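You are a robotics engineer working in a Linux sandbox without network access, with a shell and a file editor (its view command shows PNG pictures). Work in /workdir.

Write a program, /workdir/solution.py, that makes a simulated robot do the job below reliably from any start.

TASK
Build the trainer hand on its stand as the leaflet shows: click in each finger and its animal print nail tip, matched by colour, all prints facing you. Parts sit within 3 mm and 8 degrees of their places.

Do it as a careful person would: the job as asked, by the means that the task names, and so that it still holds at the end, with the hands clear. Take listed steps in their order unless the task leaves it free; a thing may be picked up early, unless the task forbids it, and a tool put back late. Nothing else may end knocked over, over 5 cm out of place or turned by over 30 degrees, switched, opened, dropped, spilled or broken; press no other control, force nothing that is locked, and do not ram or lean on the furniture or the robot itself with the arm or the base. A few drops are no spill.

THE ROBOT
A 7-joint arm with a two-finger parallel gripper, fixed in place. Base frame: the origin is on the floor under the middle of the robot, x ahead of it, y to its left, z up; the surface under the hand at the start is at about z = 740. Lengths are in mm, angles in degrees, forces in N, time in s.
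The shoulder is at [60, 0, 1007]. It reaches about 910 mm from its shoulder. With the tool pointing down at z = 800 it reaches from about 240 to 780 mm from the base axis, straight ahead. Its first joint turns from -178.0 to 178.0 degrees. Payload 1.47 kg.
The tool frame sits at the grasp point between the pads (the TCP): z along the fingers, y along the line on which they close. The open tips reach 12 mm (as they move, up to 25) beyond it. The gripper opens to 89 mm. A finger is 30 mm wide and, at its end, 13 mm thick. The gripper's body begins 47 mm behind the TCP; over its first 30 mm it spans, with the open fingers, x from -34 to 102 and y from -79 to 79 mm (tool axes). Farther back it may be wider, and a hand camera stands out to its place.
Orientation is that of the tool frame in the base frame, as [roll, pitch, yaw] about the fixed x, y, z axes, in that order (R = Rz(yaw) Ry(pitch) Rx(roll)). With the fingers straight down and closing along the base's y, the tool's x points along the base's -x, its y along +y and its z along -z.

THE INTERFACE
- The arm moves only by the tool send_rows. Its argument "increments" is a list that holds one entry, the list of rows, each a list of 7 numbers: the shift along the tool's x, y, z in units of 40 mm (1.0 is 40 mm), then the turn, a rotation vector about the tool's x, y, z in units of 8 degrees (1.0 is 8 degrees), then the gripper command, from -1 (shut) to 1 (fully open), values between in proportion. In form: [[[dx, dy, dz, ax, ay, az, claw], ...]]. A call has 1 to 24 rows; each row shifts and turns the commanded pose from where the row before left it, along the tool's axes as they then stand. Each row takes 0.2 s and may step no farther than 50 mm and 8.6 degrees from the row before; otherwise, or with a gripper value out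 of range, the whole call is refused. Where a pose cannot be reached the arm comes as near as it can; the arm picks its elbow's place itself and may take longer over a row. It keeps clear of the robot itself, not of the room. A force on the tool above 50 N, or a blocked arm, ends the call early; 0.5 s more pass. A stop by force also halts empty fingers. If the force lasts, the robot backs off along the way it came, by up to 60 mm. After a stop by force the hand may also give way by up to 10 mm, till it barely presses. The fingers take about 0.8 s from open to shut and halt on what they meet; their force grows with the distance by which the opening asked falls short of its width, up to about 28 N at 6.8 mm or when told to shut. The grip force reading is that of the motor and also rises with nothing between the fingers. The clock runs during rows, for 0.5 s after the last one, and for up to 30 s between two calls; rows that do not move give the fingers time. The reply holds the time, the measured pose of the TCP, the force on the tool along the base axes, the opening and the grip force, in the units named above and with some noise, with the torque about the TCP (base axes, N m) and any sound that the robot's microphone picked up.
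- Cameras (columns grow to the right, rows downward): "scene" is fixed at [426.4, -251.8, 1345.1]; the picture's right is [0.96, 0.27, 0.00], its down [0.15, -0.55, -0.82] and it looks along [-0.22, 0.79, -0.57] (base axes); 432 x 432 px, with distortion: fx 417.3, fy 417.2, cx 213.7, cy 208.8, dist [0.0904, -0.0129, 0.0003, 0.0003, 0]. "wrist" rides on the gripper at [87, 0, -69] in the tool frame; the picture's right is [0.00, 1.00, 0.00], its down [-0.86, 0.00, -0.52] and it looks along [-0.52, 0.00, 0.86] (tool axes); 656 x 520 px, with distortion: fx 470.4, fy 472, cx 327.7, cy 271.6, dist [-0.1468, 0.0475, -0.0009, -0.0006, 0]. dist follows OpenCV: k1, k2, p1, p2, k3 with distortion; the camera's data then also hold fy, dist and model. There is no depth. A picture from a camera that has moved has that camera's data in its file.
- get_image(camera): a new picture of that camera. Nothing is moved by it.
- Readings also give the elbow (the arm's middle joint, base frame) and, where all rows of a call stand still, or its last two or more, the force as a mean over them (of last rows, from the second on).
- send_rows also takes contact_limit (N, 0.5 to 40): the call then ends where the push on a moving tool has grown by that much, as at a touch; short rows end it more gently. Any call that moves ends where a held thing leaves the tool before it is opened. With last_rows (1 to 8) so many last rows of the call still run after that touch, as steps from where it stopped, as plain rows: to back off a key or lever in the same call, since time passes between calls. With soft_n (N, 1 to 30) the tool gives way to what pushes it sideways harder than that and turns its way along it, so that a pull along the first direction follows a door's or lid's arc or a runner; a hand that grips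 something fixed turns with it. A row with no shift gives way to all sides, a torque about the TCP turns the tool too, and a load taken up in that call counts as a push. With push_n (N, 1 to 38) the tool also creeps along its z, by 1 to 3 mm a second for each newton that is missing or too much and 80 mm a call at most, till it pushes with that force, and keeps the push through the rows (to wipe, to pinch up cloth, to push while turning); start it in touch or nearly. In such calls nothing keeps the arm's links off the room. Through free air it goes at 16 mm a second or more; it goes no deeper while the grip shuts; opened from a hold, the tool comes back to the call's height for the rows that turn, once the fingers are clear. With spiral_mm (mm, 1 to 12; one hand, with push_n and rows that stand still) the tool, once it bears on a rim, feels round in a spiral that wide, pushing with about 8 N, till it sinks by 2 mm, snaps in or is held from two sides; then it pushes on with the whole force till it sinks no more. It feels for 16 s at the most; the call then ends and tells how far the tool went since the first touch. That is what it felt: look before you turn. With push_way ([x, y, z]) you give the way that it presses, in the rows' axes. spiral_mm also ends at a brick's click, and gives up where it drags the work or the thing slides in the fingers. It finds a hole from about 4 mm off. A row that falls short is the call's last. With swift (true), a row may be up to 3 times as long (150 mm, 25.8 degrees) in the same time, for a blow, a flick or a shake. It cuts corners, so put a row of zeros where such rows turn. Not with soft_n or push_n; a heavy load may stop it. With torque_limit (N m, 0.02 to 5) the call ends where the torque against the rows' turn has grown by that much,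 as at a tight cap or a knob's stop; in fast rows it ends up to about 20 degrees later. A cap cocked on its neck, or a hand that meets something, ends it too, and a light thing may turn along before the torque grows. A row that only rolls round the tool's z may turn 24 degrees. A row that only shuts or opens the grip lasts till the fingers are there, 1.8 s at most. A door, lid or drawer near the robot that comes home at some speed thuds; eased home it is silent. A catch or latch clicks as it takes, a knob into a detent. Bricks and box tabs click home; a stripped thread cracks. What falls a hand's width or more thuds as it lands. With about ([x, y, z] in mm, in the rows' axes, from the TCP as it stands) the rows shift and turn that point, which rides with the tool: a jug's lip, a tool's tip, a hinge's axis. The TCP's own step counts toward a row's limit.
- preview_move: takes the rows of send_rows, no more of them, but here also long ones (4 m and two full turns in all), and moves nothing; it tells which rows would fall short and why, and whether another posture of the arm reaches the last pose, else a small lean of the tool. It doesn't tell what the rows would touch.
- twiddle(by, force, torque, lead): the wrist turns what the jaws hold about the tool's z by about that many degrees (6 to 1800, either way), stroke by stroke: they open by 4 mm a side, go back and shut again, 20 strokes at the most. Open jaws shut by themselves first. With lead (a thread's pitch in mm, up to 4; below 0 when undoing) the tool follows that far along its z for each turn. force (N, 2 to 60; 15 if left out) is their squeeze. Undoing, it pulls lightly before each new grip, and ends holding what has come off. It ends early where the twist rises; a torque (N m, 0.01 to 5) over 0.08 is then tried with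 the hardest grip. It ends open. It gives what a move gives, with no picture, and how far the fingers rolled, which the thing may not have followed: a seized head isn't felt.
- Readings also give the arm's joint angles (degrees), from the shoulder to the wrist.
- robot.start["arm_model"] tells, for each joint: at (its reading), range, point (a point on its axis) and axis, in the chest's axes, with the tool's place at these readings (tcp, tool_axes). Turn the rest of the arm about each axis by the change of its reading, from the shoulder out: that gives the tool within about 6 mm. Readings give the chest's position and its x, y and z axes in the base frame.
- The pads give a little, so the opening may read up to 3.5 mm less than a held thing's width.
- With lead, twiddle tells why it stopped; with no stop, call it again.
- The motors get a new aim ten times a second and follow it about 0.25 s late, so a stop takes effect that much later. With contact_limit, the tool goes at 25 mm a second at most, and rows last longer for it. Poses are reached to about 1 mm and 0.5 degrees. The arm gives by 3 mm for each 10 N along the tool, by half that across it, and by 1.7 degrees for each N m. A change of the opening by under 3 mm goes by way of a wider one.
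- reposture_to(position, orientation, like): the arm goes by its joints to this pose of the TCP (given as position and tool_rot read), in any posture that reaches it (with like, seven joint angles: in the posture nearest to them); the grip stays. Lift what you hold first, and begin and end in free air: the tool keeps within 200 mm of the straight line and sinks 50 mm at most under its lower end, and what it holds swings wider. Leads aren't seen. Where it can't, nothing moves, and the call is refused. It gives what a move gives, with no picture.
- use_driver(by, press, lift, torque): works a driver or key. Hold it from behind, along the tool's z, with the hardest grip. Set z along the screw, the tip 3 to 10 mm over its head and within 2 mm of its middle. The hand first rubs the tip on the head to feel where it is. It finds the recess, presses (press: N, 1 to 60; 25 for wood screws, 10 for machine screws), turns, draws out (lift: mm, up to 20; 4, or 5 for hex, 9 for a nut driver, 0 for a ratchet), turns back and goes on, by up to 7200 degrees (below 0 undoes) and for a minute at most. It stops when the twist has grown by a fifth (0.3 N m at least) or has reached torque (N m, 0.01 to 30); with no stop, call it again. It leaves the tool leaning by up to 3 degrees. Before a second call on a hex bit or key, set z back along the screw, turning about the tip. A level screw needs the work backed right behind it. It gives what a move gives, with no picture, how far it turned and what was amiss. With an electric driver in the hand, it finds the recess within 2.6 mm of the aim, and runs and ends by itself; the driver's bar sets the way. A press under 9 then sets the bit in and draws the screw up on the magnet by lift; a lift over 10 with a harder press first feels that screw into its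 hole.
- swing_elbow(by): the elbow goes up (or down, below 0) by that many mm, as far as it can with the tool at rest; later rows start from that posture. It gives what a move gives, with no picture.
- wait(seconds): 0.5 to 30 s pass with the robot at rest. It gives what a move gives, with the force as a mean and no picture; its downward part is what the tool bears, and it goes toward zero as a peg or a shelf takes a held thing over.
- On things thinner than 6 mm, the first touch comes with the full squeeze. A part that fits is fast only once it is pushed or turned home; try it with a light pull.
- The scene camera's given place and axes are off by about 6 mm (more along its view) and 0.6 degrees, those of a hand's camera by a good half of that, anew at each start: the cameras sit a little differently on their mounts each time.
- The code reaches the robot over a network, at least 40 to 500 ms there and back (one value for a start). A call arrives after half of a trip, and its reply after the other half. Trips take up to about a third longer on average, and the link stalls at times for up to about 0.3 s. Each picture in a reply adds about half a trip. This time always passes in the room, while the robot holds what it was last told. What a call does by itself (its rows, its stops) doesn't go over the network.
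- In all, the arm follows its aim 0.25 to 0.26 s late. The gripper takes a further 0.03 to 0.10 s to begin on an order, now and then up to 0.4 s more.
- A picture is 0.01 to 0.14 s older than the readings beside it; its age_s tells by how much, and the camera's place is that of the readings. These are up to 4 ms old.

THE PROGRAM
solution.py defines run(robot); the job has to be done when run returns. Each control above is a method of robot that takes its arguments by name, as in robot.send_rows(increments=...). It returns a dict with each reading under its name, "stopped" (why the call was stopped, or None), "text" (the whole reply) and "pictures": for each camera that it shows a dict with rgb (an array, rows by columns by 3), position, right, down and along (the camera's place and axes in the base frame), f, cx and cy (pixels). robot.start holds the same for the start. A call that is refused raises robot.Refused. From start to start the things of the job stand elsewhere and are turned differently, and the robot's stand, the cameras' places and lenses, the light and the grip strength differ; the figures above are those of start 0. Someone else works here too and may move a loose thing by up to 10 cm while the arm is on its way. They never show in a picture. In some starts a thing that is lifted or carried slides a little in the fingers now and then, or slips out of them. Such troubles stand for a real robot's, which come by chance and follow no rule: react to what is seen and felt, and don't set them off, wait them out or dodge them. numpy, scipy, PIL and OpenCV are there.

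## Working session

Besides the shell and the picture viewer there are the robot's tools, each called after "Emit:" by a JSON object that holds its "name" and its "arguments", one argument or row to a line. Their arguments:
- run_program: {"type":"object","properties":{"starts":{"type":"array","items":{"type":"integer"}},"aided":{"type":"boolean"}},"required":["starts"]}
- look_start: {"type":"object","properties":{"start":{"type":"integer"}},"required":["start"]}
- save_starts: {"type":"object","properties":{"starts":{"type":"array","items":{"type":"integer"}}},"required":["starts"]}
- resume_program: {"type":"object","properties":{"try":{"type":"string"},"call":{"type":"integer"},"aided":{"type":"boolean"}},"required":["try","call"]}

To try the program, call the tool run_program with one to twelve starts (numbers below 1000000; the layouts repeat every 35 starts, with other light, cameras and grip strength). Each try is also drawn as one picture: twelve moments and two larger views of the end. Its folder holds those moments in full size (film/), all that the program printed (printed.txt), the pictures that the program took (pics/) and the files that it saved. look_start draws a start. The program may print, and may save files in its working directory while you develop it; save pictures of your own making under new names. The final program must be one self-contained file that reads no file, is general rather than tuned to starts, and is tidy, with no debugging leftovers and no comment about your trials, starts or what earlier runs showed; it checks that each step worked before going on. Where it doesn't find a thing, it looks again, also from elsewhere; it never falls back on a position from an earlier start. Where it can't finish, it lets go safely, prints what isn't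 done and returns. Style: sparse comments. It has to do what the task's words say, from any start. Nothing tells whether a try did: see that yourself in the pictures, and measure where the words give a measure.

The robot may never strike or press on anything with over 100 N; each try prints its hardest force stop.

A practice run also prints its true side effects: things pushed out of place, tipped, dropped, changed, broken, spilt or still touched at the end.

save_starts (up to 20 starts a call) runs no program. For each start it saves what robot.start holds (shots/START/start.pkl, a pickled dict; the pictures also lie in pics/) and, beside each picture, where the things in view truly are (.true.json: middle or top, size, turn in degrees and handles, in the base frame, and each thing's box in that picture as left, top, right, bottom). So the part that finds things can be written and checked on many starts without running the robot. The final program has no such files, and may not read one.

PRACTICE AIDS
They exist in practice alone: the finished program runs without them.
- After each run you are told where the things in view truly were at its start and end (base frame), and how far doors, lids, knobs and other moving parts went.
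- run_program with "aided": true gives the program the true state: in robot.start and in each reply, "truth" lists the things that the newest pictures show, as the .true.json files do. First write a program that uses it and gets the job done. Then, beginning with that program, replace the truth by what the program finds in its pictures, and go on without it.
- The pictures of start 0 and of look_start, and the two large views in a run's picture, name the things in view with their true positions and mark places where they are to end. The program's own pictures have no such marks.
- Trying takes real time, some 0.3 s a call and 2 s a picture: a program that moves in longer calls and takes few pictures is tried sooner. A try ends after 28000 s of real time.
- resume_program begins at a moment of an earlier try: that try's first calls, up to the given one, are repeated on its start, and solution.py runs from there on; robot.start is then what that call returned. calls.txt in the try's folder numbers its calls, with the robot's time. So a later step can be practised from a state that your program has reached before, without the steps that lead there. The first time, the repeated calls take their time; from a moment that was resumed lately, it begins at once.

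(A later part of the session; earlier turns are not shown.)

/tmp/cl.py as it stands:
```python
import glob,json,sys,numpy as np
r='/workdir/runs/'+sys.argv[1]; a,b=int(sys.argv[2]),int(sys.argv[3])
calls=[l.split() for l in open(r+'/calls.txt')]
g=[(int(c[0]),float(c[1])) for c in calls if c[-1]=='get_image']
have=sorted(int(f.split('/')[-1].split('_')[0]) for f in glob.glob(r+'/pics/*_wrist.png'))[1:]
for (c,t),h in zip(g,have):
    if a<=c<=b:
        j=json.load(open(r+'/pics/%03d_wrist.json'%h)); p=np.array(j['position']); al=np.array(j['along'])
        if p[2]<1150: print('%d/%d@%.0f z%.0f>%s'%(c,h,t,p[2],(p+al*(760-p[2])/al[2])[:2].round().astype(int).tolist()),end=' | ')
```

```bash
cd /workdir/dev; cat src/c_vision.py; /tmp/py /tmp/cl.py 036_start190 440 700; echo; echo; /tmp/py /tmp/cl.py 036_start191 480 850
```

```text
# ---------------------------------------------------------------- pictures

CAMERA = pose([86.8, 0, -69.5], turn(Y, -31.16) @ turn(UP, 90))


def looking(target, azimuth, elevation, away):
    """The tool pose from which the wrist camera looks at the target."""
    along = heading(azimuth) * np.cos(np.radians(elevation)) - UP * np.sin(np.radians(elevation))
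    right = heading(azimuth + 90)
    return pose(target - along * away, np.stack([right, np.cross(along, right), along], 1)) @ inv(CAMERA)


def log_colours(rgb):
    """Log R/G, log B/G and log G."""
    log = np.log(cv2.GaussianBlur(rgb.astype(np.float32), (0, 0), 0.8) + 3)
    return np.dstack([log[..., 0] - log[..., 1], log[..., 2] - log[..., 1], log[..., 1]])


def table_tint(views):
    """The log colour of the table, which is the greenest large thing in the views."""
    some = np.vstack([log_colours(view.rgb)[::4, ::4].reshape(-1, 3) for view in views])
    red = some @ [1, 0.2, 0]
    tint = np.median(some[red < np.percentile(red, 35)], 0)
    for _ in range(3):
        tint = np.median(some[(abs(red - tint @ [1, 0.2, 0]) < 0.04) & (abs(some[:, 1] - tint[1]) < 0.25)], 0)
    return tint


def label_pixels(rgb, tint):
    """Each pixel's material, judged against the table's colour."""
    a, blue, light = np.moveaxis(log_colours(rgb) - tint, -1, 0)
    red = a + 0.2 * blue
    neutral = (red > 0) & (red < 0.27) & (blue > -0.06)
    raw = np.log(cv2.GaussianBlur(rgb.mean(2, dtype=np.float32), (0, 0), 0.5) + 10)
    closed, opened = (cv2.morphologyEx(raw, way, np.ones((5, 5))) for way in (cv2.MORPH_CLOSE, cv2.MORPH_OPEN))
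    striped = cv2.medianBlur(closed - opened, 3) > 0.25
    rules = [(TOP, (abs(red) < 0.06) & (abs(blue) < 0.22)), (GREEN, (red < -0.1) & (blue < -0.08)),
             (WHITE, neutral & ((light > -0.5) | striped)), (DARK, neutral), (PINK, (red > 0.45) & (blue > 0.17)),
             (ORANGE, a > 0.54), (YELLOW, (a > 0.2) & (blue < -0.28)), (SKIN, (red > 0.27) & (blue < 0.2))]
    return np.select([hit for _, hit in rules], [label for label, _ in rules], OTHER).astype(np.uint8)


class View:
    """A picture of the wrist camera; mount is the error of that camera's given place."""

    def __init__(self, picture, opening, mount, tint):
        axes = np.stack([picture["right"], picture["down"], picture["along"]], 1)
        self.given = pose(picture["position"], Rotation.from_matrix(axes).as_matrix())
        self.tool, self.opening, self.mount, self.tint = self.given @ inv(CAMERA), opening, mount, tint
        self.f = np.array([picture["f"], picture.get("fy", picture["f"])])
        self.centre = np.array([picture["cx"], picture["cy"]])
        self.dist = np.array(picture.get("dist", np.zeros(5)), float)
        self.rgb = picture["rgb"]
        self.size = np.array(self.rgb.shape[1::-1])
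        self.hand = jaws_mesh(opening)

    @cached_property
    def labels(self):
        return label_pixels(self.rgb, self.tint)

    @cached_property
    def image(self):
        """The picture with the table's brightness at 100 and the shadows opened up."""
        return 200 * np.sqrt(cv2.GaussianBlur(self.rgb.astype(np.float32), (0, 0), 0.6) / np.exp(self.tint[2]))

    @property
    def T(self):
        return self.given @ self.mount

    def pixels(self, points):
        """Pixels of points given in the camera's frame."""
        x, y = np.moveaxis(points[..., :2] / np.maximum(points[..., 2:], 1), -1, 0)
        r = np.minimum(x * x + y * y, 1.5)
        k1, k2, p1, p2, k3 = self.dist.tolist()
        gain = 1 + r * (k1 + r * (k2 + r * k3))
        u = x * gain + 2 * p1 * x * y + p2 * (r + 2 * x * x)
        v = y * gain + p1 * (r + 2 * y * y) + 2 * p2 * x * y
        return np.stack([u, v], -1) * self.f + self.centre

    def project(self, points):
        return self.pixels(apply(inv(self.T), points))

    def inside(self, uv, margin=4):
        return ((uv > margin) & (uv < self.size - 1 - margin)).all(-1)

    def parent(self, thing):
        """The frame that the thing's pose is given in, seen from the camera."""
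        return inv(self.T) @ self.tool if thing.held else inv(self.T)

    def silhouette(self, points, margin):
        mask = np.zeros(self.labels.shape, np.uint8)
        if points[:, 2].max() > 20:
            hull = cv2.convexHull(np.clip(self.pixels(points), -3000, 3000).astype(np.int32))
            cv2.fillConvexPoly(mask, hull, 1)
            cv2.polylines(mask, [hull], True, 1, 2 * margin)
        return mask > 0

    def unexplained(self, things):
        """The labels, but for those of the jaws and of the given things."""
        labels = self.labels.copy()
        for box in self.hand.V.reshape(-1, 16, 3):
            labels[self.silhouette(apply(inv(self.T) @ self.tool, box), 5)] = UNKNOWN
        for thing in things:
            own = np.isin(self.labels, (DARK, WHITE)) if thing.main == DARK else self.labels != TOP
            labels[own & self.silhouette(apply(self.parent(thing) @ thing.T, thing.mesh.V), 2)] = UNKNOWN
        return labels

    def read(self, labels, points):
        """The labels at points given in the camera's frame."""
        uv = self.pixels(points)
        seen = self.inside(uv, 0) & (points[..., 2] > 20)
        uv = (uv * seen[..., None] + 0.5).astype(int)
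        return np.where(seen, labels[uv[..., 1], uv[..., 0]], UNKNOWN)

    def cast(self, things, rays):
        """Depth, material and normal of what each ray meets first; material -1 is the background."""
        depth, material, normal = np.full(len(rays), np.inf), np.full(len(rays), -1), np.zeros((len(rays), 3))
        bodies = [(t.mesh, self.parent(t) @ t.T) for t in things] + [(self.hand, inv(self.T) @ self.tool)]
        directions = unit(np.c_[rays, np.ones(len(rays))])
        for mesh, T in bodies:
            middle = apply(T, mesh.middle)
            if norm(np.cross(directions, middle), axis=1).min(initial=np.inf) > mesh.radius:
                continue
            face, z = mesh.cast(T, rays)
            first = z < depth
            depth[first], material[first] = z[first], mesh.material[face[first]]
            normal[first] = mesh.N[face[first]] @ T[:3, :3].T
        return depth, material, normal


def outline(view, thing, others, step):
    """Points on the thing's visible edges: in the camera's frame, as pixels, normals, and materials on both sides."""
    mesh, T = thing.mesh, view.parent(thing) @ thing.T
    front = mesh.facing(inv(T)[:3, 3])[mesh.sides]
    edges = mesh.edges[(front[:, 0] != front[:, 1]) | (mesh.sharp & front[:, 0])]
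    A, B = apply(T, mesh.V[edges[:, 0]]), apply(T, mesh.V[edges[:, 1]])
    length = np.minimum(norm(view.pixels(A) - view.pixels(B), axis=1), 1000) + 1e-9
    total = np.cumsum(length)
    at = np.arange(step / 2, total[-1], step)
    k = np.searchsorted(total, at)
    P = B[k] + ((total[k] - at) / length[k])[:, None] * (A - B)[k]
    uv = view.pixels(P)
    normal = unit(view.pixels(P + 0.01 * (B - A)[k]) - uv)[:, ::-1] * [1, -1]
    ok = view.inside(uv) & (P[:, 2] > 20)
    P, uv, normal = P[ok], uv[ok], normal[ok]
    rays = P[:, :2] / P[:, 2:] + np.array([-0.3, 0.3, -2, 2])[:, None, None] * normal / view.f
    depth, material, N = view.cast([thing] + [t for t in others if t is not thing], rays.reshape(-1, 2))
    depth, material, N = depth.reshape(4, -1), material.reshape(4, -1), N.reshape(4, -1, 3)
    ok = (depth[:2].max(0) > P[:, 2] - 0.6) & (depth[:2].min(0) > P[:, 2] - 3) & (material[:2] == material[2:]).all(0)
    jump = abs(np.diff(np.minimum(depth[:2], 1e4), axis=0))[0]
    ok &= (material[0] != material[1]) | ((N[2] * N[3]).sum(1) < 0.8) | (jump > 15)
    ok &= apply(view.T, P)[:, 2] > TABLE - 1.5
    return P[ok], uv[ok], normal[ok], material[:2, ok]


def find_edges(view, uv, normal, materials, reach):
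    """For each point: how far along its normal a fitting edge is, how clear, and the clarity at each half pixel."""
    s = np.arange(-reach - 3, reach + 3.01, 0.5)
    line = (uv[:, None] + s[:, None] * normal[:, None]).astype(np.float32)
    along = (normal[:, ::-1] * [1, -1])[:, None].astype(np.float32)
    profile = np.mean([cv2.remap(view.image, line + k * along, None, cv2.INTER_CUBIC, borderMode=cv2.BORDER_REPLICATE)
                       for k in (-1, 0, 1)], 0)
    slope = norm(profile[:, 7:-5] - profile[:, 5:-7], axis=2)
    labels = cv2.remap(view.labels, line, None, cv2.INTER_NEAREST, borderMode=cv2.BORDER_REPLICATE)
    sides = []
    for own, other, starts in ((0, 1, (0, 2)), (1, 0, (10, 12))):
        own, other = materials[own, :, None], materials[other, :, None]
        unlike = (labels != other) & ((labels != DARK) | (other != HAND))
        fits = np.where(own < 0, unlike, (labels == own) | (own > DARK))
        fits |= (own == GREY) & ((labels == WHITE) | (labels == DARK)) | (own == DARK) & (labels == WHITE)
        sides.append(np.any([fits[:, k:k + slope.shape[1]] for k in starts], 0))
    s, gate = s[6:-6], 0.2 + 0.8 * (sides[0] & sides[1])
    peak = np.zeros(slope.shape, bool)
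    peak[:, 1:-1] = (slope[:, 1:-1] >= slope[:, 2:]) & (slope[:, 1:-1] > slope[:, :-2])
    score = np.sqrt(slope) * peak * gate * np.exp(-0.7 * (s / reach) ** 2)
    i, k = np.arange(len(uv)), np.clip(score.argmax(1), 1, len(s) - 2)
    a, b, c = slope[i, k - 1], slope[i, k], slope[i, k + 1]
    offset = s[k] + np.clip(0.25 * (a - c) / np.minimum(a - 2 * b + c, -1e-6), -0.5, 0.5)
    clear = np.clip((slope - 2.5) / 8, 0, 1) * gate * peak
    return np.c_[offset, clear[i, k], clear]


def vote(J, clear, spread):
    """The step, of many that are tried, which brings the most points onto edges."""
    steps = np.random.default_rng(0).normal(size=(4000, len(spread)))
    clear = cv2.GaussianBlur(cv2.dilate(np.pad(clear, 1), np.ones((1, 7))), (9, 1), 0)[1:-1]
    at = np.clip(2 * (J * spread) @ steps.T + clear.shape[1] / 2, 0, clear.shape[1] - 1).astype(int)
    return steps[np.take_along_axis(clear, at, 1).sum(0).argmax()] * spread


def refine(targets, others, reaches=(8, 5, 3, 2, 2), mount_doubt=None):
    """Fits (thing, views, doubt) targets, with what is fast to them, to edges; returns the shares of edges found.

    Doubt is the spread of a thing's present pose: three shifts and three turns about its middle.
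    A reach of over 12 pixels is searched by voting. With mount_doubt, the camera's mount is fitted too.
    """
    mount, calibrate = targets[0][1][0].mount, mount_doubt is not None
    spread = np.concatenate([doubt for _, _, doubt in targets] + [mount_doubt if calibrate else np.full(6, 1e-6)])
    moved = np.r_[np.zeros(6 * len(targets)), untwist(mount) if calibrate else np.zeros(6)]
    for reach in reaches:
        rows = [np.zeros((0, len(moved) + 4 * reach + 6))]
        for n, (thing, views, _) in enumerate(targets):
            for view, member in product(views, [thing] + [t for t in others if t.fast and t.base is thing]):
                P, uv, normal, materials = outline(view, member, others, 3 if reach < 4 else 5)
                if not len(P):
                    continue
                zoom = np.maximum(130 / P[:, 2:], 1)
                g = np.stack([((view.pixels(P + 0.01 * e) - uv) * normal).sum(1) * 100 for e in np.eye(3)], 1) / zoom
                parent, J = view.parent(thing), np.zeros((len(P), len(moved)))
                J[:, 6 * n:6 * n + 3] = g @ parent[:3, :3]
                J[:, 6 * n + 3:6 * n + 6] = np.radians(np.cross(P - apply(parent, thing.middle), g) @ parent[:3, :3])
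                J[:, -6:] = -np.c_[g, np.radians(np.cross(P, g))]
                rows.append(np.c_[J, np.full(len(P), n), find_edges(view, uv, normal * zoom, materials, reach + 0.5)])
        J, found, clear = np.split(np.vstack(rows), [len(moved), len(moved) + 3], 1)
        (owner, offset, weight), step = found.T, vote(J, clear, spread) if reach > 12 else np.zeros(len(moved))
        for _ in range(6 * (reach <= 12)):
            w = 0.3 * weight / (1 + ((offset - J @ step) / max(reach / 3, 0.7)) ** 2) ** 2
            stiffness = J.T @ (J * w[:, None]) + np.diag(spread ** -2.0)
            step = np.linalg.solve(stiffness, J.T @ (w * offset) - moved / spread ** 2)
        moved += step
        poses = [pose(t.middle) @ twist(x) @ pose(-t.middle) @ t.T
                 for (t, _, _), x in zip(targets, step.reshape(-1, 6))]
        for (thing, _, _), T in zip(targets, poses):
            thing.T = T
        mount[:] = mount @ twist(step[-6:])
    found = (weight > 0.3) & (abs(offset - J @ step) < 1.2)
    return [found[owner == n].sum() / max((owner == n).sum(), 30) for n in range(len(targets))]


def likeness(thing, poses, sights, n=None):
    """How well the colours in (view, labels) sights bear out each pose, from 0 to 1; n limits the points."""
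    score = np.ones(len(poses))
    for k, (P, N, material) in enumerate(thing.probes):
        halo, rise = material is None, N @ poses[0, 2, :3]
        use = np.flatnonzero((abs(rise) < 0.4 if halo else rise > -0.2) | (n is None))[:n and n * (1 + halo)]
        P, N, hits, total = P[use].astype(np.float32), N[use].astype(np.float32), 0, 0
        for view, labels in sights:
            T = (view.parent(thing) @ poses).astype(np.float32)
            turned = T[:, :3, :3].transpose(0, 2, 1)
            points = P @ turned + T[:, None, :3, 3]
            facing = -np.einsum("ijk,ijk->ij", N @ turned, points) / np.sqrt(np.einsum("ijk,ijk->ij", points, points))
            found = view.read(labels, points)
            seen = (found != UNKNOWN) & (abs(facing) < 0.16 if halo else facing > 0.25)
            hits += (seen & (found != thing.main if halo else found == material[use])).sum(1)
            total += seen.sum(1)
        share = (hits + 0.3 * bool(n)) / (total + 0.03 * len(P) + 0.5)
        score *= share ** 2 if k == 0 or halo else 0.1 + 0.9 * np.minimum(1.5 * share, 1)
    return score


def uprights(x):
    """Poses on the table for rows of x, y and yaw."""
    T = np.tile(np.eye(4), (len(x), 1, 1))
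    T[:, :3, :3] = Rotation.from_euler("z", x[:, 2:], degrees=True).as_matrix()
    T[:, :2, 3], T[:, 2, 3] = x[:, :2], TABLE
    return T


def search(thing, rest, spots, sights):
    """The best few poses of the thing in that resting pose, with its middle over one of the spots."""
    core = apply(rest, thing.points.mean(0))
    rest = shifted(rest, core * [-1, -1, 0])
    points = np.c_[spots, np.full(len(spots), TABLE + core[2])]
    found = np.array([view.read(labels, apply(inv(view.T), points)) for view, labels in sights])
    likely = spots[(found == thing.main).sum(0) > 0.4 * (found != UNKNOWN).sum(0)]
    if not len(likely):
        return []
    spots = spots[cKDTree(likely).query(spots, distance_upper_bound=15)[0] < 15] if thing.mesh.radius > 60 else likely
    yaws = np.arange(0, 360, 7.5 if thing.mesh.radius > 60 else 15.0)
    x = np.c_[np.repeat(spots, len(yaws), 0), np.tile(yaws, len(spots))]
    for n, keep in ((10, max(1500, len(x) // 8)), (40, 60), (None, 60)):
        parts = np.array_split(x, len(x) // 5000 + 1)
        score = np.concatenate([likeness(thing, uprights(part) @ rest, sights, n) for part in parts])
        x = x[np.argsort(-score)[:keep]]
    best = []
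    while len(x) and len(best) < 2:
        top, x = x[0], x[(norm(x[:, :2] - x[0, :2], axis=1) > 15) | (abs(wrap(x[:, 2] - x[0, 2])) > 40)]
        for step in (3, 2, 1.5, 1):
            near = top + (np.mgrid[-1:2, -1:2, -1:2].reshape(3, -1).T * [step, step, 2.5 * step])
            top = near[likeness(thing, uprights(near) @ rest, sights).argmax()]
        best.append(uprights(top[None])[0] @ rest)
    return best


444/489@806 z1086>[392, 568] | 447/492@813 z1018>[526, 490] | 449/494@818 z966>[373, 536] | 452/497@821 z966>[381, 531] | 455/500@828 z919>[593, 449] | 467/512@845 z1082>[400, 405] | 478/524@860 z1094>[407, 402] | 493/540@894 z928>[405, 491] | 497/544@901 z965>[413, 497] | 510/557@935 z966>[355, 549] | 513/560@939 z966>[364, 547] | 530/578@975 z922>[410, 487] | 534/582@982 z967>[424, 489] | 548/597@1013 z1084>[392, 570] | 551/600@1020 z1018>[526, 490] | 553/602@1023 z964>[372, 545] | 556/605@1027 z966>[380, 532] | 570/619@1058 z965>[347, 553] | 573/622@1061 z966>[356, 546] | 587/637@1099 z1085>[393, 569] | 590/640@1106 z1018>[526, 491] | 593/643@1110 z966>[366, 546] | 596/646@1114 z966>[378, 539] | 610/661@1151 z1085>[393, 570] | 613/664@1158 z1018>[526, 491] | 615/666@1161 z967>[369, 548] | 618/669@1164 z965>[378, 542] | 632/684@1202 z1084>[394, 571] | 635/687@1209 z1018>[526, 491] | 637/689@1212 z966>[369, 545] | 640/692@1216 z965>[379, 535] | 655/707@1255 z1085>[393, 568] | 658/710@1262 z1018>[526, 491] | 661/714@1266 z966>[366, 546] | 664/717@1270 z965>[379, 539] | 678/731@1307 z1085>[395, 568] | 681/734@1314 z1019>[527, 490] | 684/737@1321 z1085>[394, 569] | 

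481/528@889 z916>[572, 327] | 504/552@930 z1085>[397, 590] | 507/555@936 z987>[559, 325] | 510/559@940 z905>[421, 563] | 513/562@944 z905>[433, 555] | 516/565@953 z917>[620, 275] | 540/590@991 z1086>[399, 589] | 543/593@998 z986>[559, 324] | 545/595@1002 z933>[612, 274] | 548/598@1006 z932>[608, 279] | 551/601@1016 z917>[618, 272] | 561/611@1033 z1083>[383, 427] | 572/623@1052 z1093>[396, 420] | 593/645@1099 z923>[439, 490] | 597/649@1106 z905>[448, 489] | 601/653@1117 z817>[449, 511] | 613/665@1144 z905>[365, 387] | 618/670@1150 z930>[356, 394] | 622/674@1155 z940>[407, 361] | 626/679@1162 z940>[390, 372] | 629/682@1171 z921>[377, 374] | 658/712@1224 z1085>[397, 589] | 661/715@1232 z985>[558, 325] | 663/717@1236 z966>[395, 472] | 666/720@1240 z966>[397, 462] | 686/740@1280 z924>[391, 399] | 690/744@1287 z965>[398, 391] | 709/764@1330 z930>[369, 392] | 713/768@1337 z965>[379, 391] | 732/788@1383 z924>[386, 398] | 736/792@1389 z967>[394, 390] | 755/811@1431 z929>[365, 391] | 759/815@1438 z964>[376, 388] | 780/837@1482 z926>[367, 389] | 782/839@1484 z931>[363, 388] | 786/843@1496 z925>[328, 367] | 811/869@1544 z1086>[398, 588] | 814/872@1552 z986>[559, 324] | 828/886@1582 z1086>[397, 589] | 831/889@1590 z985>[559, 324] | 834/892@1596 z1085>[399, 590] | 
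```

```bash
cd /workdir/runs; awk '{printf "%s:%s:%s ", $1,$2,substr($NF,1,3)}' 036_start190/calls.txt | tr ' ' '\n' | sed -n '430,700p' | tr '\n' ' '; echo; ls 036_start190/pics | tail -5; cat /workdir/dev/src/b_models.py | sed -n 1,250p
```

```text
430:776.1:sen 431:778.6:rep 432:780.3:sen 433:780.4:get 434:782.5:sen 435:782.5:get 436:784.6:sen 437:784.7:get 438:786.4:sen 439:786.4:get 440:788.5:sen 441:788.6:get 442:805.0:rep 443:805.9:sen 444:806.0:get 445:812.2:rep 446:813.2:sen 447:813.2:get 448:817.8:sen 449:817.8:get 450:820.0:rep 451:820.9:sen 452:821.0:get 453:826.4:rep 454:828.0:sen 455:828.0:get 456:829.7:sen 457:830.7:sen 458:831.6:sen 459:832.6:sen 460:834.4:sen 461:835.3:sen 462:836.3:sen 463:838.0:sen 464:839.7:sen 465:843.1:rep 466:844.8:sen 467:844.9:get 468:849.0:sen 469:850.0:sen 470:851.0:sen 471:851.9:sen 472:853.3:sen 473:855.4:sen 474:856.8:sen 475:857.8:sen 476:858.5:sen 477:860.5:sen 478:860.5:get 479:874.5:sen 480:876.6:sen 481:877.6:sen 482:878.5:sen 483:879.5:sen 484:880.5:sen 485:883.1:sen 486:884.6:sen 487:886.2:sen 488:887.8:sen 489:889.3:sen 490:890.9:sen 491:892.5:sen 492:894.2:sen 493:894.3:get 494:896.3:sen 495:899.8:rep 496:901.2:sen 497:901.2:get 498:912.9:rep 499:914.2:sen 500:916.4:sen 501:917.4:sen 502:919.9:sen 503:921.5:sen 504:923.1:sen 505:924.6:sen 506:926.2:sen 507:929.6:sen 508:933.4:rep 509:935.4:sen 510:935.4:get 511:937.8:rep 512:938.8:sen 513:938.8:get 514:951.1:rep 515:952.3:sen 516:954.5:sen 517:955.4:sen 518:956.4:sen 519:958.9:sen 520:960.5:sen 521:962.0:sen 522:963.6:sen 523:965.1:sen 524:966.7:sen 525:968.3:sen 526:969.8:sen 527:971.4:sen 528:973.0:sen 529:974.9:sen 530:975.0:get 531:977.2:sen 532:980.6:rep 533:982.0:sen 534:982.0:get 535:991.4:rep 536:992.3:sen 537:992.4:get 538:994.5:sen 539:994.5:get 540:996.6:sen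 541:996.6:get 542:998.3:sen 543:998.3:get 544:1000.4:sen 545:1000.5:get 546:1012.2:rep 547:1013.1:sen 548:1013.2:get 549:1018.8:rep 550:1019.8:sen 551:1019.8:get 552:1022.9:sen 553:1023.0:get 554:1025.8:rep 555:1026.7:sen 556:1026.8:get 557:1035.5:sen 558:1037.4:rep 559:1039.2:sen 560:1041.3:sen 561:1042.3:sen 562:1044.5:sen 563:1046.0:sen 564:1047.6:sen 565:1049.2:sen 566:1050.8:sen 567:1053.2:sen 568:1056.8:rep 569:1058.2:sen 570:1058.2:get 571:1060.4:rep 572:1061.3:sen 573:1061.4:get 574:1072.5:rep 575:1073.4:sen 576:1073.5:get 577:1075.6:sen 578:1075.6:get 579:1077.7:sen 580:1077.8:get 581:1079.4:sen 582:1079.5:get 583:1081.5:sen 584:1081.6:get 585:1097.7:rep 586:1098.6:sen 587:1098.7:get 588:1104.9:rep 589:1105.8:sen 590:1105.9:get 591:1108.8:rep 592:1109.8:sen 593:1109.8:get 594:1112.8:rep 595:1113.7:sen 596:1113.8:get 597:1126.1:rep 598:1127.1:sen 599:1127.1:get 600:1129.2:sen 601:1129.3:get 602:1131.4:sen 603:1131.4:get 604:1133.1:sen 605:1133.1:get 606:1135.2:sen 607:1135.3:get 608:1149.6:rep 609:1150.6:sen 610:1150.6:get 611:1156.8:rep 612:1157.8:sen 613:1157.9:get 614:1161.3:sen 615:1161.3:get 616:1163.4:rep 617:1164.3:sen 618:1164.4:get 619:1178.2:rep 620:1179.2:sen 621:1179.3:get 622:1181.4:sen 623:1181.5:get 624:1183.5:sen 625:1183.6:get 626:1185.2:sen 627:1185.3:get 628:1187.4:sen 629:1187.4:get 630:1201.3:rep 631:1202.3:sen 632:1202.3:get 633:1207.9:rep 634:1208.8:sen 635:1208.9:get 636:1212.1:sen 637:1212.1:get 638:1215.0:rep 639:1216.0:sen 640:1216.0:get 641:1227.5:sen 642:1229.4:rep 643:1231.2:sen 644:1231.2:get 645:1233.3:sen 646:1233.3:get 647:1235.5:sen 648:1235.5:get 649:1237.2:sen 650:1237.2:get 651:1239.3:sen 652:1239.3:get 653:1254.2:rep 654:1255.2:sen 655:1255.2:get 656:1260.6:rep 657:1261.5:sen 658:1261.6:get 659:1264.7:rep 660:1266.4:sen 661:1266.5:get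 662:1269.4:rep 663:1270.3:sen 664:1270.4:get 665:1280.7:rep 666:1281.7:sen 667:1281.8:get 668:1283.8:sen 669:1283.9:get 670:1286.0:sen 671:1286.0:get 672:1287.8:sen 673:1287.8:get 674:1289.9:sen 675:1290.0:get 676:1306.0:rep 677:1307.0:sen 678:1307.1:get 679:1313.2:rep 680:1314.3:sen 681:1314.3:get 682:1319.6:rep 683:1320.6:sen 684:1320.6:get 685:1323.9:sen 686:1324.6:sen 
731_wrist.png
734_wrist.json
734_wrist.png
737_wrist.json
737_wrist.png
# ---------------------------------------------------------------- the kit's shapes

YELLOW, WHITE, ORANGE, GREEN, PINK, SKIN, GREY, DARK, HOLE, HAND, TOP, OTHER, UNKNOWN = range(13)
FINGER_NAMES = ["thumb", "index finger", "middle finger", "ring finger", "little finger"]
PRINT_NAMES = ["leopard", "zebra", "tiger", "snake", "cheetah"]

STAND_TOP, STAND_PEG = 18.0, 43.0
SOCKETS = np.array([[-62.4, 0, 83.7], [-33.2, 0, 121], [-11, 0, 124], [11.2, 0, 121], [33.4, 0, 118]])
SOCKET_RADII = [11.6, 10.6, 10.5, 10.3, 9.9]
# height, middle, half width and half thickness
PALM_BODY = [(0, 0, 29.5, 21.5), (10, -0.5, 27.8, 20.5), (20, -1.5, 29.1, 19.8), (30, -3, 30.9, 19.3),
             (40, -2.2, 35.2, 18.7), (55, -0.7, 40.3, 17.7), (70, 0, 43.4, 16), (85, 0, 44.9, 13.9),
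             (104, 0, 44.6, 9.1)]

FINGER_PEG, BAND, DOME, LEDGE, NAIL_BED, SLOT_Y = 13.0, 6.1, 9.2, 17.6, -2.7, -4.2
FINGER_LENGTHS = [50.5, 65.6, 73.3, 67.2, 50.7]
BAND_RADII = [11.3, 10.1, 10.2, 10.0, 9.4]
# middle line and radius at equal steps from the band to the dome
FINGER_BENDS = [[-1.2, -3.4, -5.5, -7.7, -9.1, -9.4, -9.4, -9.4, -9.4],
                [-0.2, -1.5, -2.4, -3.6, -4.4, -4.7, -4.7, -4.7, -4.7],
                [0.0, -0.2, -0.5, -0.6, -0.8, -0.9, -0.9, -0.9, -0.9],
                [0.3, 0.6, 1.0, 1.4, 1.7, 1.9, 1.9, 1.9, 1.9],
                [1.4, 2.8, 4.4, 6.2, 7.3, 7.5, 7.5, 7.5, 7.5]]
FINGER_RADII = [[11.1, 11.0, 11.3, 10.7, 9.6, 9.0, 8.9, 8.7, 8.5],
                [10.2, 9.7, 10.3, 9.9, 9.2, 8.9, 8.8, 8.6, 8.1],
                [10.2, 10.0, 10.3, 9.9, 9.2, 9.0, 8.8, 8.6, 8.1],
                [9.7, 9.6, 10.0, 9.5, 8.9, 8.9, 8.7, 8.6, 8.1],
                [9.2, 9.7, 9.8, 9.1, 9.1, 8.9, 8.8, 8.6, 8.3]]

NAIL_LENGTH, NAIL_TAB = 29.1, 7.0
NAIL_WIDTHS = [(0, 6.1), (2.9, 6.7), (7.3, 6.9), (13.1, 6.9), (18.1, 6.8), (22.2, 6.3), (25.4, 5.0),
               (27.7, 3.2), (28.8, 1.5), (NAIL_LENGTH, 0.5)]
HOLDER_TOP = 20.0
FINGER_HOLDER, TIP_HOLDER = (112, 24), (85.3, 20)
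FINGER_PITCH, TIP_PITCH = 44.5, 35.5


class Mesh:
    """Triangles with a material each; 'plain' ones hide things but give no edges to match."""

    def __init__(self):
        self.V, self.F = np.zeros((0, 3)), np.zeros((0, 3), int)
        self.material, self.plain = np.zeros(0, int), np.zeros(0, bool)

    def loft(self, rings, material, plain=False):
        k, n = np.shape(rings)[:2]
        row = len(self.V) + np.arange(k - 1)[:, None] * n
        a, b = row + np.arange(n), row + (np.arange(n) + 1) % n
        faces = np.stack([np.stack([a, b, b + n], -1), np.stack([a, b + n, a + n], -1)], 2)
        self.V = np.vstack([self.V, np.reshape(rings, (-1, 3))])
        self.F = np.vstack([self.F, faces.reshape(-1, 3)])
        self.material = np.r_[self.material, np.repeat(np.broadcast_to(material, k - 1), 2 * n)]
        self.plain = np.r_[self.plain, np.repeat(np.broadcast_to(plain, k - 1), 2 * n)]
        return self

    def block(self, x, y, a, b, low, high, material, plain=False):
        sizes = [(low, 0), (low, 1), (high, 1), (high, 0)]
        return self.loft([oblong(x, y, z, a * s, b * s, 4) for z, s in sizes], material, plain)

    def done(self, crease=40):
        _, first, index = np.unique(np.round(self.V, 4) + 0.0, axis=0, return_index=True, return_inverse=True)
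        F = first[index.ravel()][self.F]
        N = np.cross(self.V[F[:, 1]] - self.V[F[:, 0]], self.V[F[:, 2]] - self.V[F[:, 0]])
        real = norm(N, axis=1) > 1e-7
        self.F, self.material, self.plain = F[real], self.material[real], self.plain[real]
        self.N, self.area = unit(N[real]), norm(N[real], axis=1) / 2
        edges = np.sort(np.stack([self.F, np.roll(self.F, -1, 1)], -1).reshape(-1, 2), 1)
        order = np.lexsort(edges.T)
        edges, face = edges[order], order // 3
        pair = np.flatnonzero((edges[1:] == edges[:-1]).all(1))
        pair = pair[~self.plain[face[pair]] & ~self.plain[face[pair + 1]]]
        self.edges, self.sides = edges[pair], np.stack([face[pair], face[pair + 1]], 1)
        a, b = self.sides.T
        bent = (self.N[a] * self.N[b]).sum(1) < np.cos(np.radians(crease))
        self.sharp = bent | (self.material[a] != self.material[b])
        self.middle = (self.V.min(0) + self.V.max(0)) / 2
        self.radius = norm(self.V - self.middle, axis=1).max()
        return self

    def samples(self, n):
        """Points spread over the surface, and their faces."""
        total = np.cumsum(self.area)
        face = np.searchsorted(total, (np.arange(n) + 0.5) / n * total[-1])
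        weights = np.random.default_rng(0).dirichlet(np.ones(3), n)
        return (self.V[self.F[face]] * weights[..., None]).sum(1), face

    def facing(self, eye):
        return ((eye - self.V[self.F[:, 0]]) * self.N).sum(1) > 0

    def cast(self, to_camera, rays):
        """The first face that each ray (x/z, y/z) meets, and its depth."""
        face, depth = np.full(len(rays), -1), np.full(len(rays), np.inf)
        V = apply(to_camera, self.V)
        f = np.flatnonzero(self.facing(inv(to_camera)[:3, 3]) & (V[self.F, 2].min(1) > 5))
        if not len(f):
            return face, depth
        z = V[self.F[f], 2]
        corners = V[self.F[f], :2] / z[..., None]
        low, high = corners.min(1), corners.max(1)
        near = np.flatnonzero(((rays >= low.min(0)) & (rays <= high.max(0))).all(1))
        x, y = rays[near, :1], rays[near, 1:]
        i, j = np.nonzero((x >= low[:, 0]) & (x <= high[:, 0]) & (y >= low[:, 1]) & (y <= high[:, 1]))
        i = near[i]
        d = corners[j] - rays[i, None]
        a, b = np.roll(d, -1, 1), np.roll(d, -2, 1)
        w = a[..., 0] * b[..., 1] - a[..., 1] * b[..., 0]
        w = w / (w.sum(1, keepdims=True) + 1e-30)
        inside = (w >= -1e-9).all(1) & (w.sum(1) > 0.5)
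        i, j = i[inside], j[inside]
        hit = 1 / (w[inside] / z[j]).sum(1)
        order = np.argsort(-hit)
        face[i[order]], depth[i[order]] = f[j[order]], hit[order]
        return face, depth


def oval(x, y, z, a, b, n=32, power=1.0):
    t = (np.arange(n) + 0.5) * 2 * np.pi / n
    c, s = np.cos(t), np.sin(t)
    return np.stack([x + a * np.sign(c) * abs(c) ** power, y + b * np.sign(s) * abs(s) ** power, np.full(n, z)], 1)


def circle(x, z, r, n=32):
    return oval(x, 0, z, r, r, n)


def oblong(x, y, z, a, b, n=32):
    return oval(x, y, z, a, b, n, 0)


def stand_mesh():
    disc = [circle(0, z, r, 64) for z, r in ((0, 60), (STAND_TOP - 2, 60), (STAND_TOP, 58), (STAND_TOP, 0))]
    peg = [(STAND_TOP, 9.15, 5.4), (STAND_PEG - 2, 9.15, 5.4), (STAND_PEG, 6.85, 3.1), (STAND_PEG, 0, 0)]
    return Mesh().loft(disc, DARK).loft([oblong(0, 0, *ring, 4) for ring in peg], GREY).done(47)


def palm_mesh():
    body = [(0, 0, 0, 0)] + PALM_BODY + [(PALM_BODY[-1][0], 0, 0, 0)]
    mesh = Mesh().loft([oval(x, 0, z, a, b, power=0.77) for z, x, a, b in body], SKIN)
    slant = turn(Y, -52.7)
    mesh.loft([circle(0, 0, r) @ slant.T + [x, 0, z] for x, z, r in ((-28, 41.2, 16.5), (-62, 67.1, 12))], SKIN, True)
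    for colour, ((x, _, z), r) in enumerate(zip(SOCKETS, SOCKET_RADII)):
        low = z - 21 if colour == YELLOW else 92
        rings = [circle(x, low, 0), circle(x, low, r), circle(x, z - 6.2, r), circle(x, z, r),
                 oblong(x, 0, z, 6.05, 4.75), oblong(x, 0, z - 1, 5.1, 3.8), oblong(x, 0, z - 2, 5.1, 3.8),
                 oblong(x, 0, z - 13, 5.1, 3.8), oblong(x, 0, z - 13, 0, 0)]
        mesh.loft(rings, [SKIN, SKIN, colour, SKIN, SKIN, HOLE, HOLE, HOLE], [False] * 6 + [True] * 2)
    return mesh.done()


def slot_of(colour):
    return np.array([FINGER_BENDS[colour][-1], SLOT_Y, FINGER_LENGTHS[colour] - LEDGE])


def finger_mesh(colour):
    slot, top = slot_of(colour), FINGER_LENGTHS[colour] - DOME
    knots = np.linspace(BAND, top, 9)
    rings = [oblong(0, 0, z, a, b) for z, a, b in
             ((-FINGER_PEG, 0, 0), (-FINGER_PEG, 3.35, 2.25), (1.4 - FINGER_PEG, 4.5, 3.4), (0, 4.5, 3.4))]
    rings += [circle(0, z, BAND_RADII[colour]) for z in (0, BAND)]
    below = [(z, 1) for z in np.r_[knots[knots < slot[2] - 1], slot[2]]]
    above = [(z, 1) for z in (slot[2], (slot[2] + top) / 2)]
    above += [(top + DOME * np.sin(a), np.cos(a)) for a in np.linspace(0, np.pi / 2, 7)]
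    for k, (z, scale) in enumerate(below + above):
        r = scale * np.interp(z, knots, FINGER_RADII[colour])
        rings.append(oval(np.interp(z, knots, FINGER_BENDS[colour]), 0, z, r, 0.98 * r))
        if k >= len(below):
            rings[-1][:, 1] = np.maximum(rings[-1][:, 1], NAIL_BED)
    materials = [GREY, GREY, GREY, SKIN, colour, colour] + [SKIN] * (len(rings) - 7)
    mouth = [oblong(slot[0], slot[1], slot[2] + 0.02, a, b, 4) for a, b in ((3.7, 1.25), (0, 0))]
    under = oblong(slot[0], slot[1], slot[2], 3.7, 1.25, 4)
    return Mesh().loft(rings, materials).loft([under] + mouth, HOLE).done()


def nail_mesh(colour):
    rings = []
    for z, half in NAIL_WIDTHS:
        x = np.linspace(-half, half, 9)
        y = -1.94 + 3.07 * (x / 7) ** 2 + 0.2 * (z / NAIL_LENGTH) ** 2
        rings.append(np.c_[np.r_[x, x[::-1]], np.r_[y, y[::-1] + 0.9], np.full(18, z)])
    rings = [(rings[0] + rings[0][::-1]) / 2] + rings + [(rings[-1] + rings[-1][::-1]) / 2]
    return Mesh().loft(rings, colour).block(0, 0, 3.25, 1.0, -NAIL_TAB, 4, GREY).done(170)


def holder_mesh(size):
    return Mesh().block(0, 0, *size, 0, HOLDER_TOP, DARK).done()


class Thing:
    """A part with its pose T, in the base frame or, while it is held, in the tool frame; it rides on its base."""

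    def __init__(self, name, mesh, colour=None, rolls=(), stands=True):
        self.name, self.mesh, self.colour = name, mesh, colour
        self.put(None)
        self.points = mesh.samples(int(np.clip(mesh.area.sum() / 10, 200, 2500)))[0]
        self.skin = np.vstack([mesh.V, mesh.samples(5000)[0]])
        self.main = np.bincount(mesh.material, mesh.area).argmax()
        self.rests = [np.eye(4)] * stands + [self.lying(roll) for roll in rolls]
        self.probes = self.make_probes()

    def put(self, T, base=None, held=None):
        self.base, self.held, self.fast, self.views = base, held, False, []
        self.T = T

    @property
    def T(self):
        frame = self.base.T if self.base else np.eye(4)
        return None if frame is None or self.local is None else frame @ self.local

    @T.setter
    def T(self, T):
        self.local = inv(self.base.T) @ T if self.base else T

    @property
    def root(self):
        """The thing that this one is fast to, directly or through others, or else itself."""
        return self.base.root if self.fast else self

    def lying(self, roll):
        centre = self.points.mean(0)
        turns = [turn(X, pitch) @ turn(UP, roll) for pitch in range(70, 111)]
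        R = min(turns, key=lambda R: ((centre - self.mesh.V) @ R[2]).max())
        return pose([0, 0, -(self.mesh.V @ R[2]).min()], R)

    def make_probes(self, n=150):
        """Points, normals and materials: of the body, of its coloured marks, and of a halo round it."""
        rng = np.random.default_rng(1)
        P, face = self.mesh.samples(8000)
        N, material, tree = self.mesh.N[face], self.mesh.material[face], cKDTree(P)
        bare = tree.query(P + 8 * N)[0] > 6.5
        groups = [bare & (material == self.main), bare & (material < SKIN) & (material != self.main)]
        groups = [rng.permutation(np.flatnonzero(g))[:n] for g in groups if g.any()]
        out = unit(rng.normal(size=(5 * n, 3)))
        around = self.mesh.middle + 1.5 * (rng.permutation(P)[:5 * n] - self.mesh.middle) + self.mesh.radius * out
        away, nearest = tree.query(around)
        halo = np.flatnonzero(away > 0.3 * self.mesh.radius)
        out = unit(around - P[nearest])[halo]
        return [(P[g], N[g], material[g]) for g in groups] + [(P[nearest[halo]] + 3.5 * out, out, None)]

    @property
    def middle(self):
        return apply(self.T, self.mesh.middle)

    @property
    def cloud(self):
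        return apply(self.T, self.points)

    @property
    def standing(self):
        return self.T[2, 2] > (0.994 if self.base else 0.9)
```

```bash
cd /workdir/dev; /tmp/pm 4 036_start190 494 497 540 544 557 560 578 582 602 605 619 622 643 646 714 717
```

```text
(no output)
```

View /tmp/m.jpg

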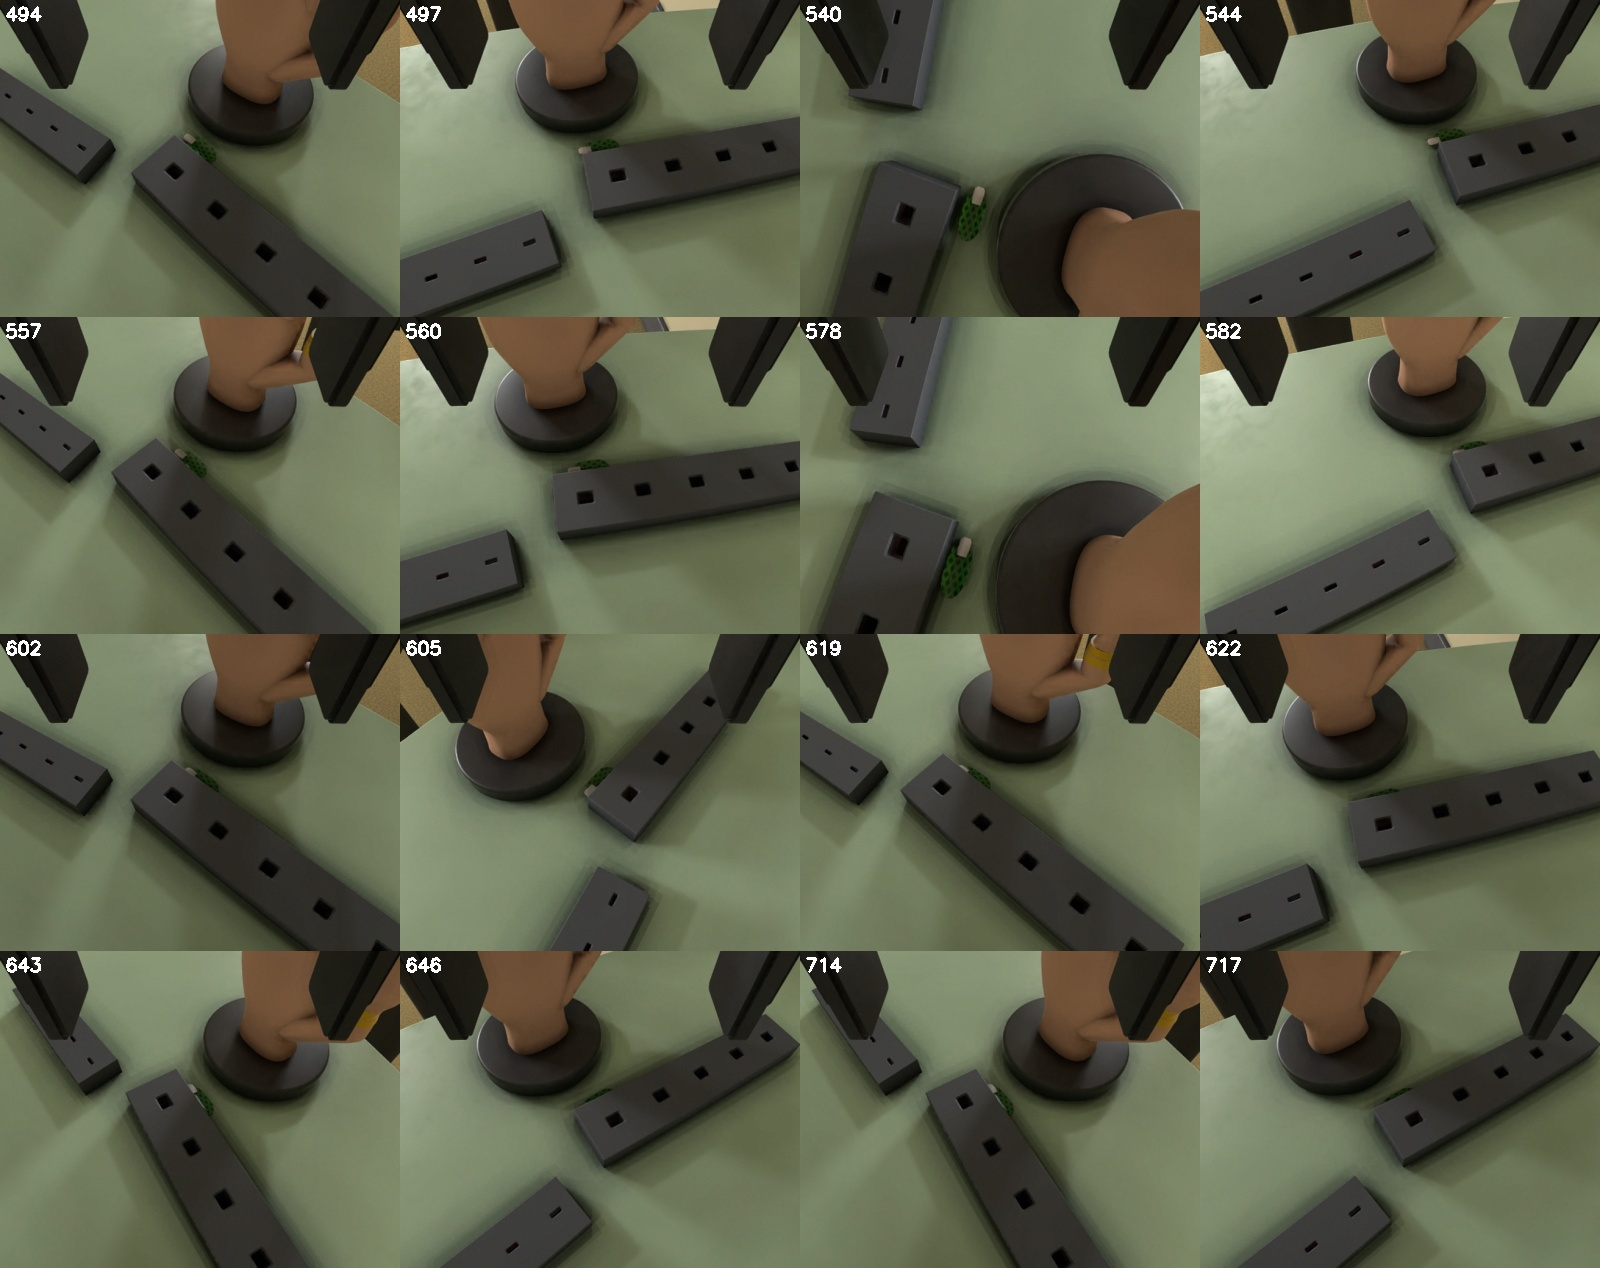

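```bash
cd /workdir/dev; /tmp/pm 4 036_start191 645 649 653 665 670 674 679 682 717 720 740 744 764 768 788 792 811 815 837 839 843 869 872 892; head -c 600 /workdir/runs/036_start191/calls.txt; ls /workdir/runs/036_start191; awk '{printf "%s:%s:%s ", $1,$2,substr($NF,1,3)}' ../runs/036_start191/calls.txt | tr ' ' '\n' | sed -n '575,840p' | tr '\n' ' '
```

```text
1 1.6 s send_rows
2 4.5 s reposture_to
3 5.5 s send_rows
4 5.6 s get_image
5 7.7 s send_rows
6 7.8 s get_image
7 9.9 s send_rows
8 10.0 s get_image
9 11.7 s send_rows
10 11.7 s get_image
11 13.8 s send_rows
12 13.9 s get_image
13 46.0 s send_rows
14 46.0 s get_image
15 52.0 s send_rows
16 52.0 s get_image
17 79.2 s reposture_to
18 80.6 s send_rows
19 80.7 s get_image
20 86.1 s send_rows
21 87.1 s send_rows
22 88.1 s send_rows
23 89.1 s send_rows
24 90.1 s send_rows
25 91.9 s send_rows
26 92.9 s send_rows
27 93.9 s send_rows
28 95.2 s send_rows
29 96.8 s send_rows
30 100.4 s send_rows
31 105.4 calls.txt
film
film.png
pics
printed.txt
solution.py
575:1070.2:sen 576:1071.2:sen 577:1072.2:sen 578:1073.1:sen 579:1074.5:sen 580:1077.1:sen 581:1078.7:sen 582:1080.3:sen 583:1081.9:sen 584:1083.5:sen 585:1085.1:sen 586:1086.7:sen 587:1088.3:sen 588:1089.8:sen 589:1091.4:sen 590:1094.4:sen 591:1097.7:rep 592:1099.2:sen 593:1099.3:get 594:1101.2:sen 595:1104.0:rep 596:1105.6:sen 597:1105.7:get 598:1112.0:sen 599:1114.8:rep 600:1116.6:sen 601:1116.7:get 602:1121.2:sen 603:1122.8:sen 604:1123.8:sen 605:1124.8:sen 606:1127.2:sen 607:1128.5:sen 608:1130.1:sen 609:1135.4:sen 610:1138.8:rep 611:1142.2:rep 612:1144.2:sen 613:1144.3:get 614:1146.2:sen 615:1147.2:sen 616:1148.0:sen 617:1150.0:sen 618:1150.0:get 619:1152.0:sen 620:1153.6:rep 621:1155.0:sen 622:1155.0:get 623:1156.9:sen 624:1160.8:rep 625:1162.2:sen 626:1162.3:get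 627:1169.9:rep 628:1171.1:sen 629:1171.2:get 630:1174.2:sen 631:1175.2:sen 632:1176.8:sen 633:1177.8:sen 634:1180.5:sen 635:1181.7:sen 636:1183.2:sen 637:1185.7:sen 638:1188.0:rep 639:1189.2:sen 640:1190.0:sen 641:1195.4:rep 642:1196.4:sen 643:1197.6:sen 644:1198.4:sen 645:1201.8:rep 646:1203.5:sen 647:1203.6:get 648:1205.8:sen 649:1205.9:get 650:1208.0:sen 651:1208.1:get 652:1209.8:sen 653:1209.9:get 654:1212.1:sen 655:1212.2:get 656:1222.8:rep 657:1223.8:sen 658:1223.8:get 659:1230.7:rep 660:1231.7:sen 661:1231.8:get 662:1236.1:sen 663:1236.2:get 664:1238.5:rep 665:1239.4:sen 666:1239.5:get 667:1247.5:sen 668:1251.7:rep 669:1253.7:sen 670:1255.9:sen 671:1256.9:sen 672:1257.9:sen 673:1260.3:sen 674:1261.9:sen 675:1263.5:sen 676:1265.1:sen 677:1266.6:sen 678:1268.2:sen 679:1269.8:sen 680:1271.4:sen 681:1273.0:sen 682:1274.6:sen 683:1276.4:sen 684:1279.0:rep 685:1280.4:sen 686:1280.5:get 687:1283.0:sen 688:1285.6:rep 689:1287.0:sen 690:1287.1:get 691:1299.9:sen 692:1303.8:rep 693:1305.8:sen 694:1308.0:sen 695:1309.0:sen 696:1310.0:sen 697:1311.0:sen 698:1313.3:sen 699:1314.9:sen 700:1316.5:sen 701:1318.1:sen 702:1319.7:sen 703:1321.3:sen 704:1322.9:sen 705:1324.5:sen 706:1326.0:sen 707:1327.7:sen 708:1329.9:sen 709:1330.0:get 710:1332.7:sen 711:1335.9:rep 712:1337.3:sen 713:1337.4:get 714:1350.2:sen 715:1354.5:rep 716:1356.4:sen 717:1358.6:sen 718:1359.6:sen 719:1362.4:sen 720:1364.0:sen 721:1365.6:sen 722:1367.2:sen 723:1368.8:sen 724:1370.4:sen 725:1372.0:sen 726:1373.5:sen 727:1375.1:sen 728:1376.7:sen 729:1378.6:sen 730:1381.2:rep 731:1382.6:sen 732:1382.7:get 733:1385.0:sen 734:1387.6:rep 735:1389.0:sen 736:1389.1:get 737:1400.7:rep 738:1402.5:sen 739:1404.7:sen 740:1405.7:sen 741:1406.7:sen 742:1409.2:sen 743:1410.8:sen 744:1412.4:sen 745:1413.9:sen 746:1415.5:sen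 747:1417.1:sen 748:1418.7:sen 749:1420.3:sen 750:1421.9:sen 751:1423.5:sen 752:1426.3:sen 753:1428.5:rep 754:1431.0:sen 755:1431.1:get 756:1433.3:sen 757:1436.4:rep 758:1437.8:sen 759:1437.9:get 760:1446.3:sen 761:1450.5:rep 762:1452.5:sen 763:1454.9:sen 764:1455.8:sen 765:1456.8:sen 766:1459.4:sen 767:1461.0:sen 768:1462.5:sen 769:1464.1:sen 770:1465.7:sen 771:1467.3:sen 772:1468.9:sen 773:1470.5:sen 774:1472.1:sen 775:1473.7:sen 776:1476.2:sen 777:1478.3:rep 778:1480.5:rep 779:1482.1:sen 780:1482.2:get 781:1484.2:sen 782:1484.3:get 783:1489.0:sen 784:1494.0:rep 785:1496.0:sen 786:1496.1:get 787:1498.8:sen 788:1499.8:sen 789:1501.4:sen 790:1502.3:sen 791:1503.3:sen 792:1505.8:sen 793:1507.2:sen 794:1508.7:sen 795:1513.0:sen 796:1516.0:rep 797:1517.2:sen 798:1518.0:sen 799:1520.5:sen 800:1520.6:get 801:1522.8:sen 802:1522.8:get 803:1525.0:sen 804:1525.1:get 805:1526.8:sen 806:1526.8:get 807:1529.0:sen 808:1529.0:get 809:1543.4:rep 810:1544.4:sen 811:1544.5:get 812:1551.1:rep 813:1552.1:sen 814:1552.2:get 815:1557.2:rep 816:1558.1:sen 817:1558.2:get 818:1560.4:sen 819:1560.4:get 820:1562.6:sen 821:1562.7:get 822:1564.4:sen 823:1564.5:get 824:1566.6:sen 825:1566.7:get 826:1580.5:rep 827:1581.5:sen 828:1581.6:get 829:1588.5:rep 830:1589.5:sen 831:1589.6:get 832:1594.8:rep 833:1595.8:sen 834:1595.9:get 835:1599.9:sen 836:1600.7:sen 
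```

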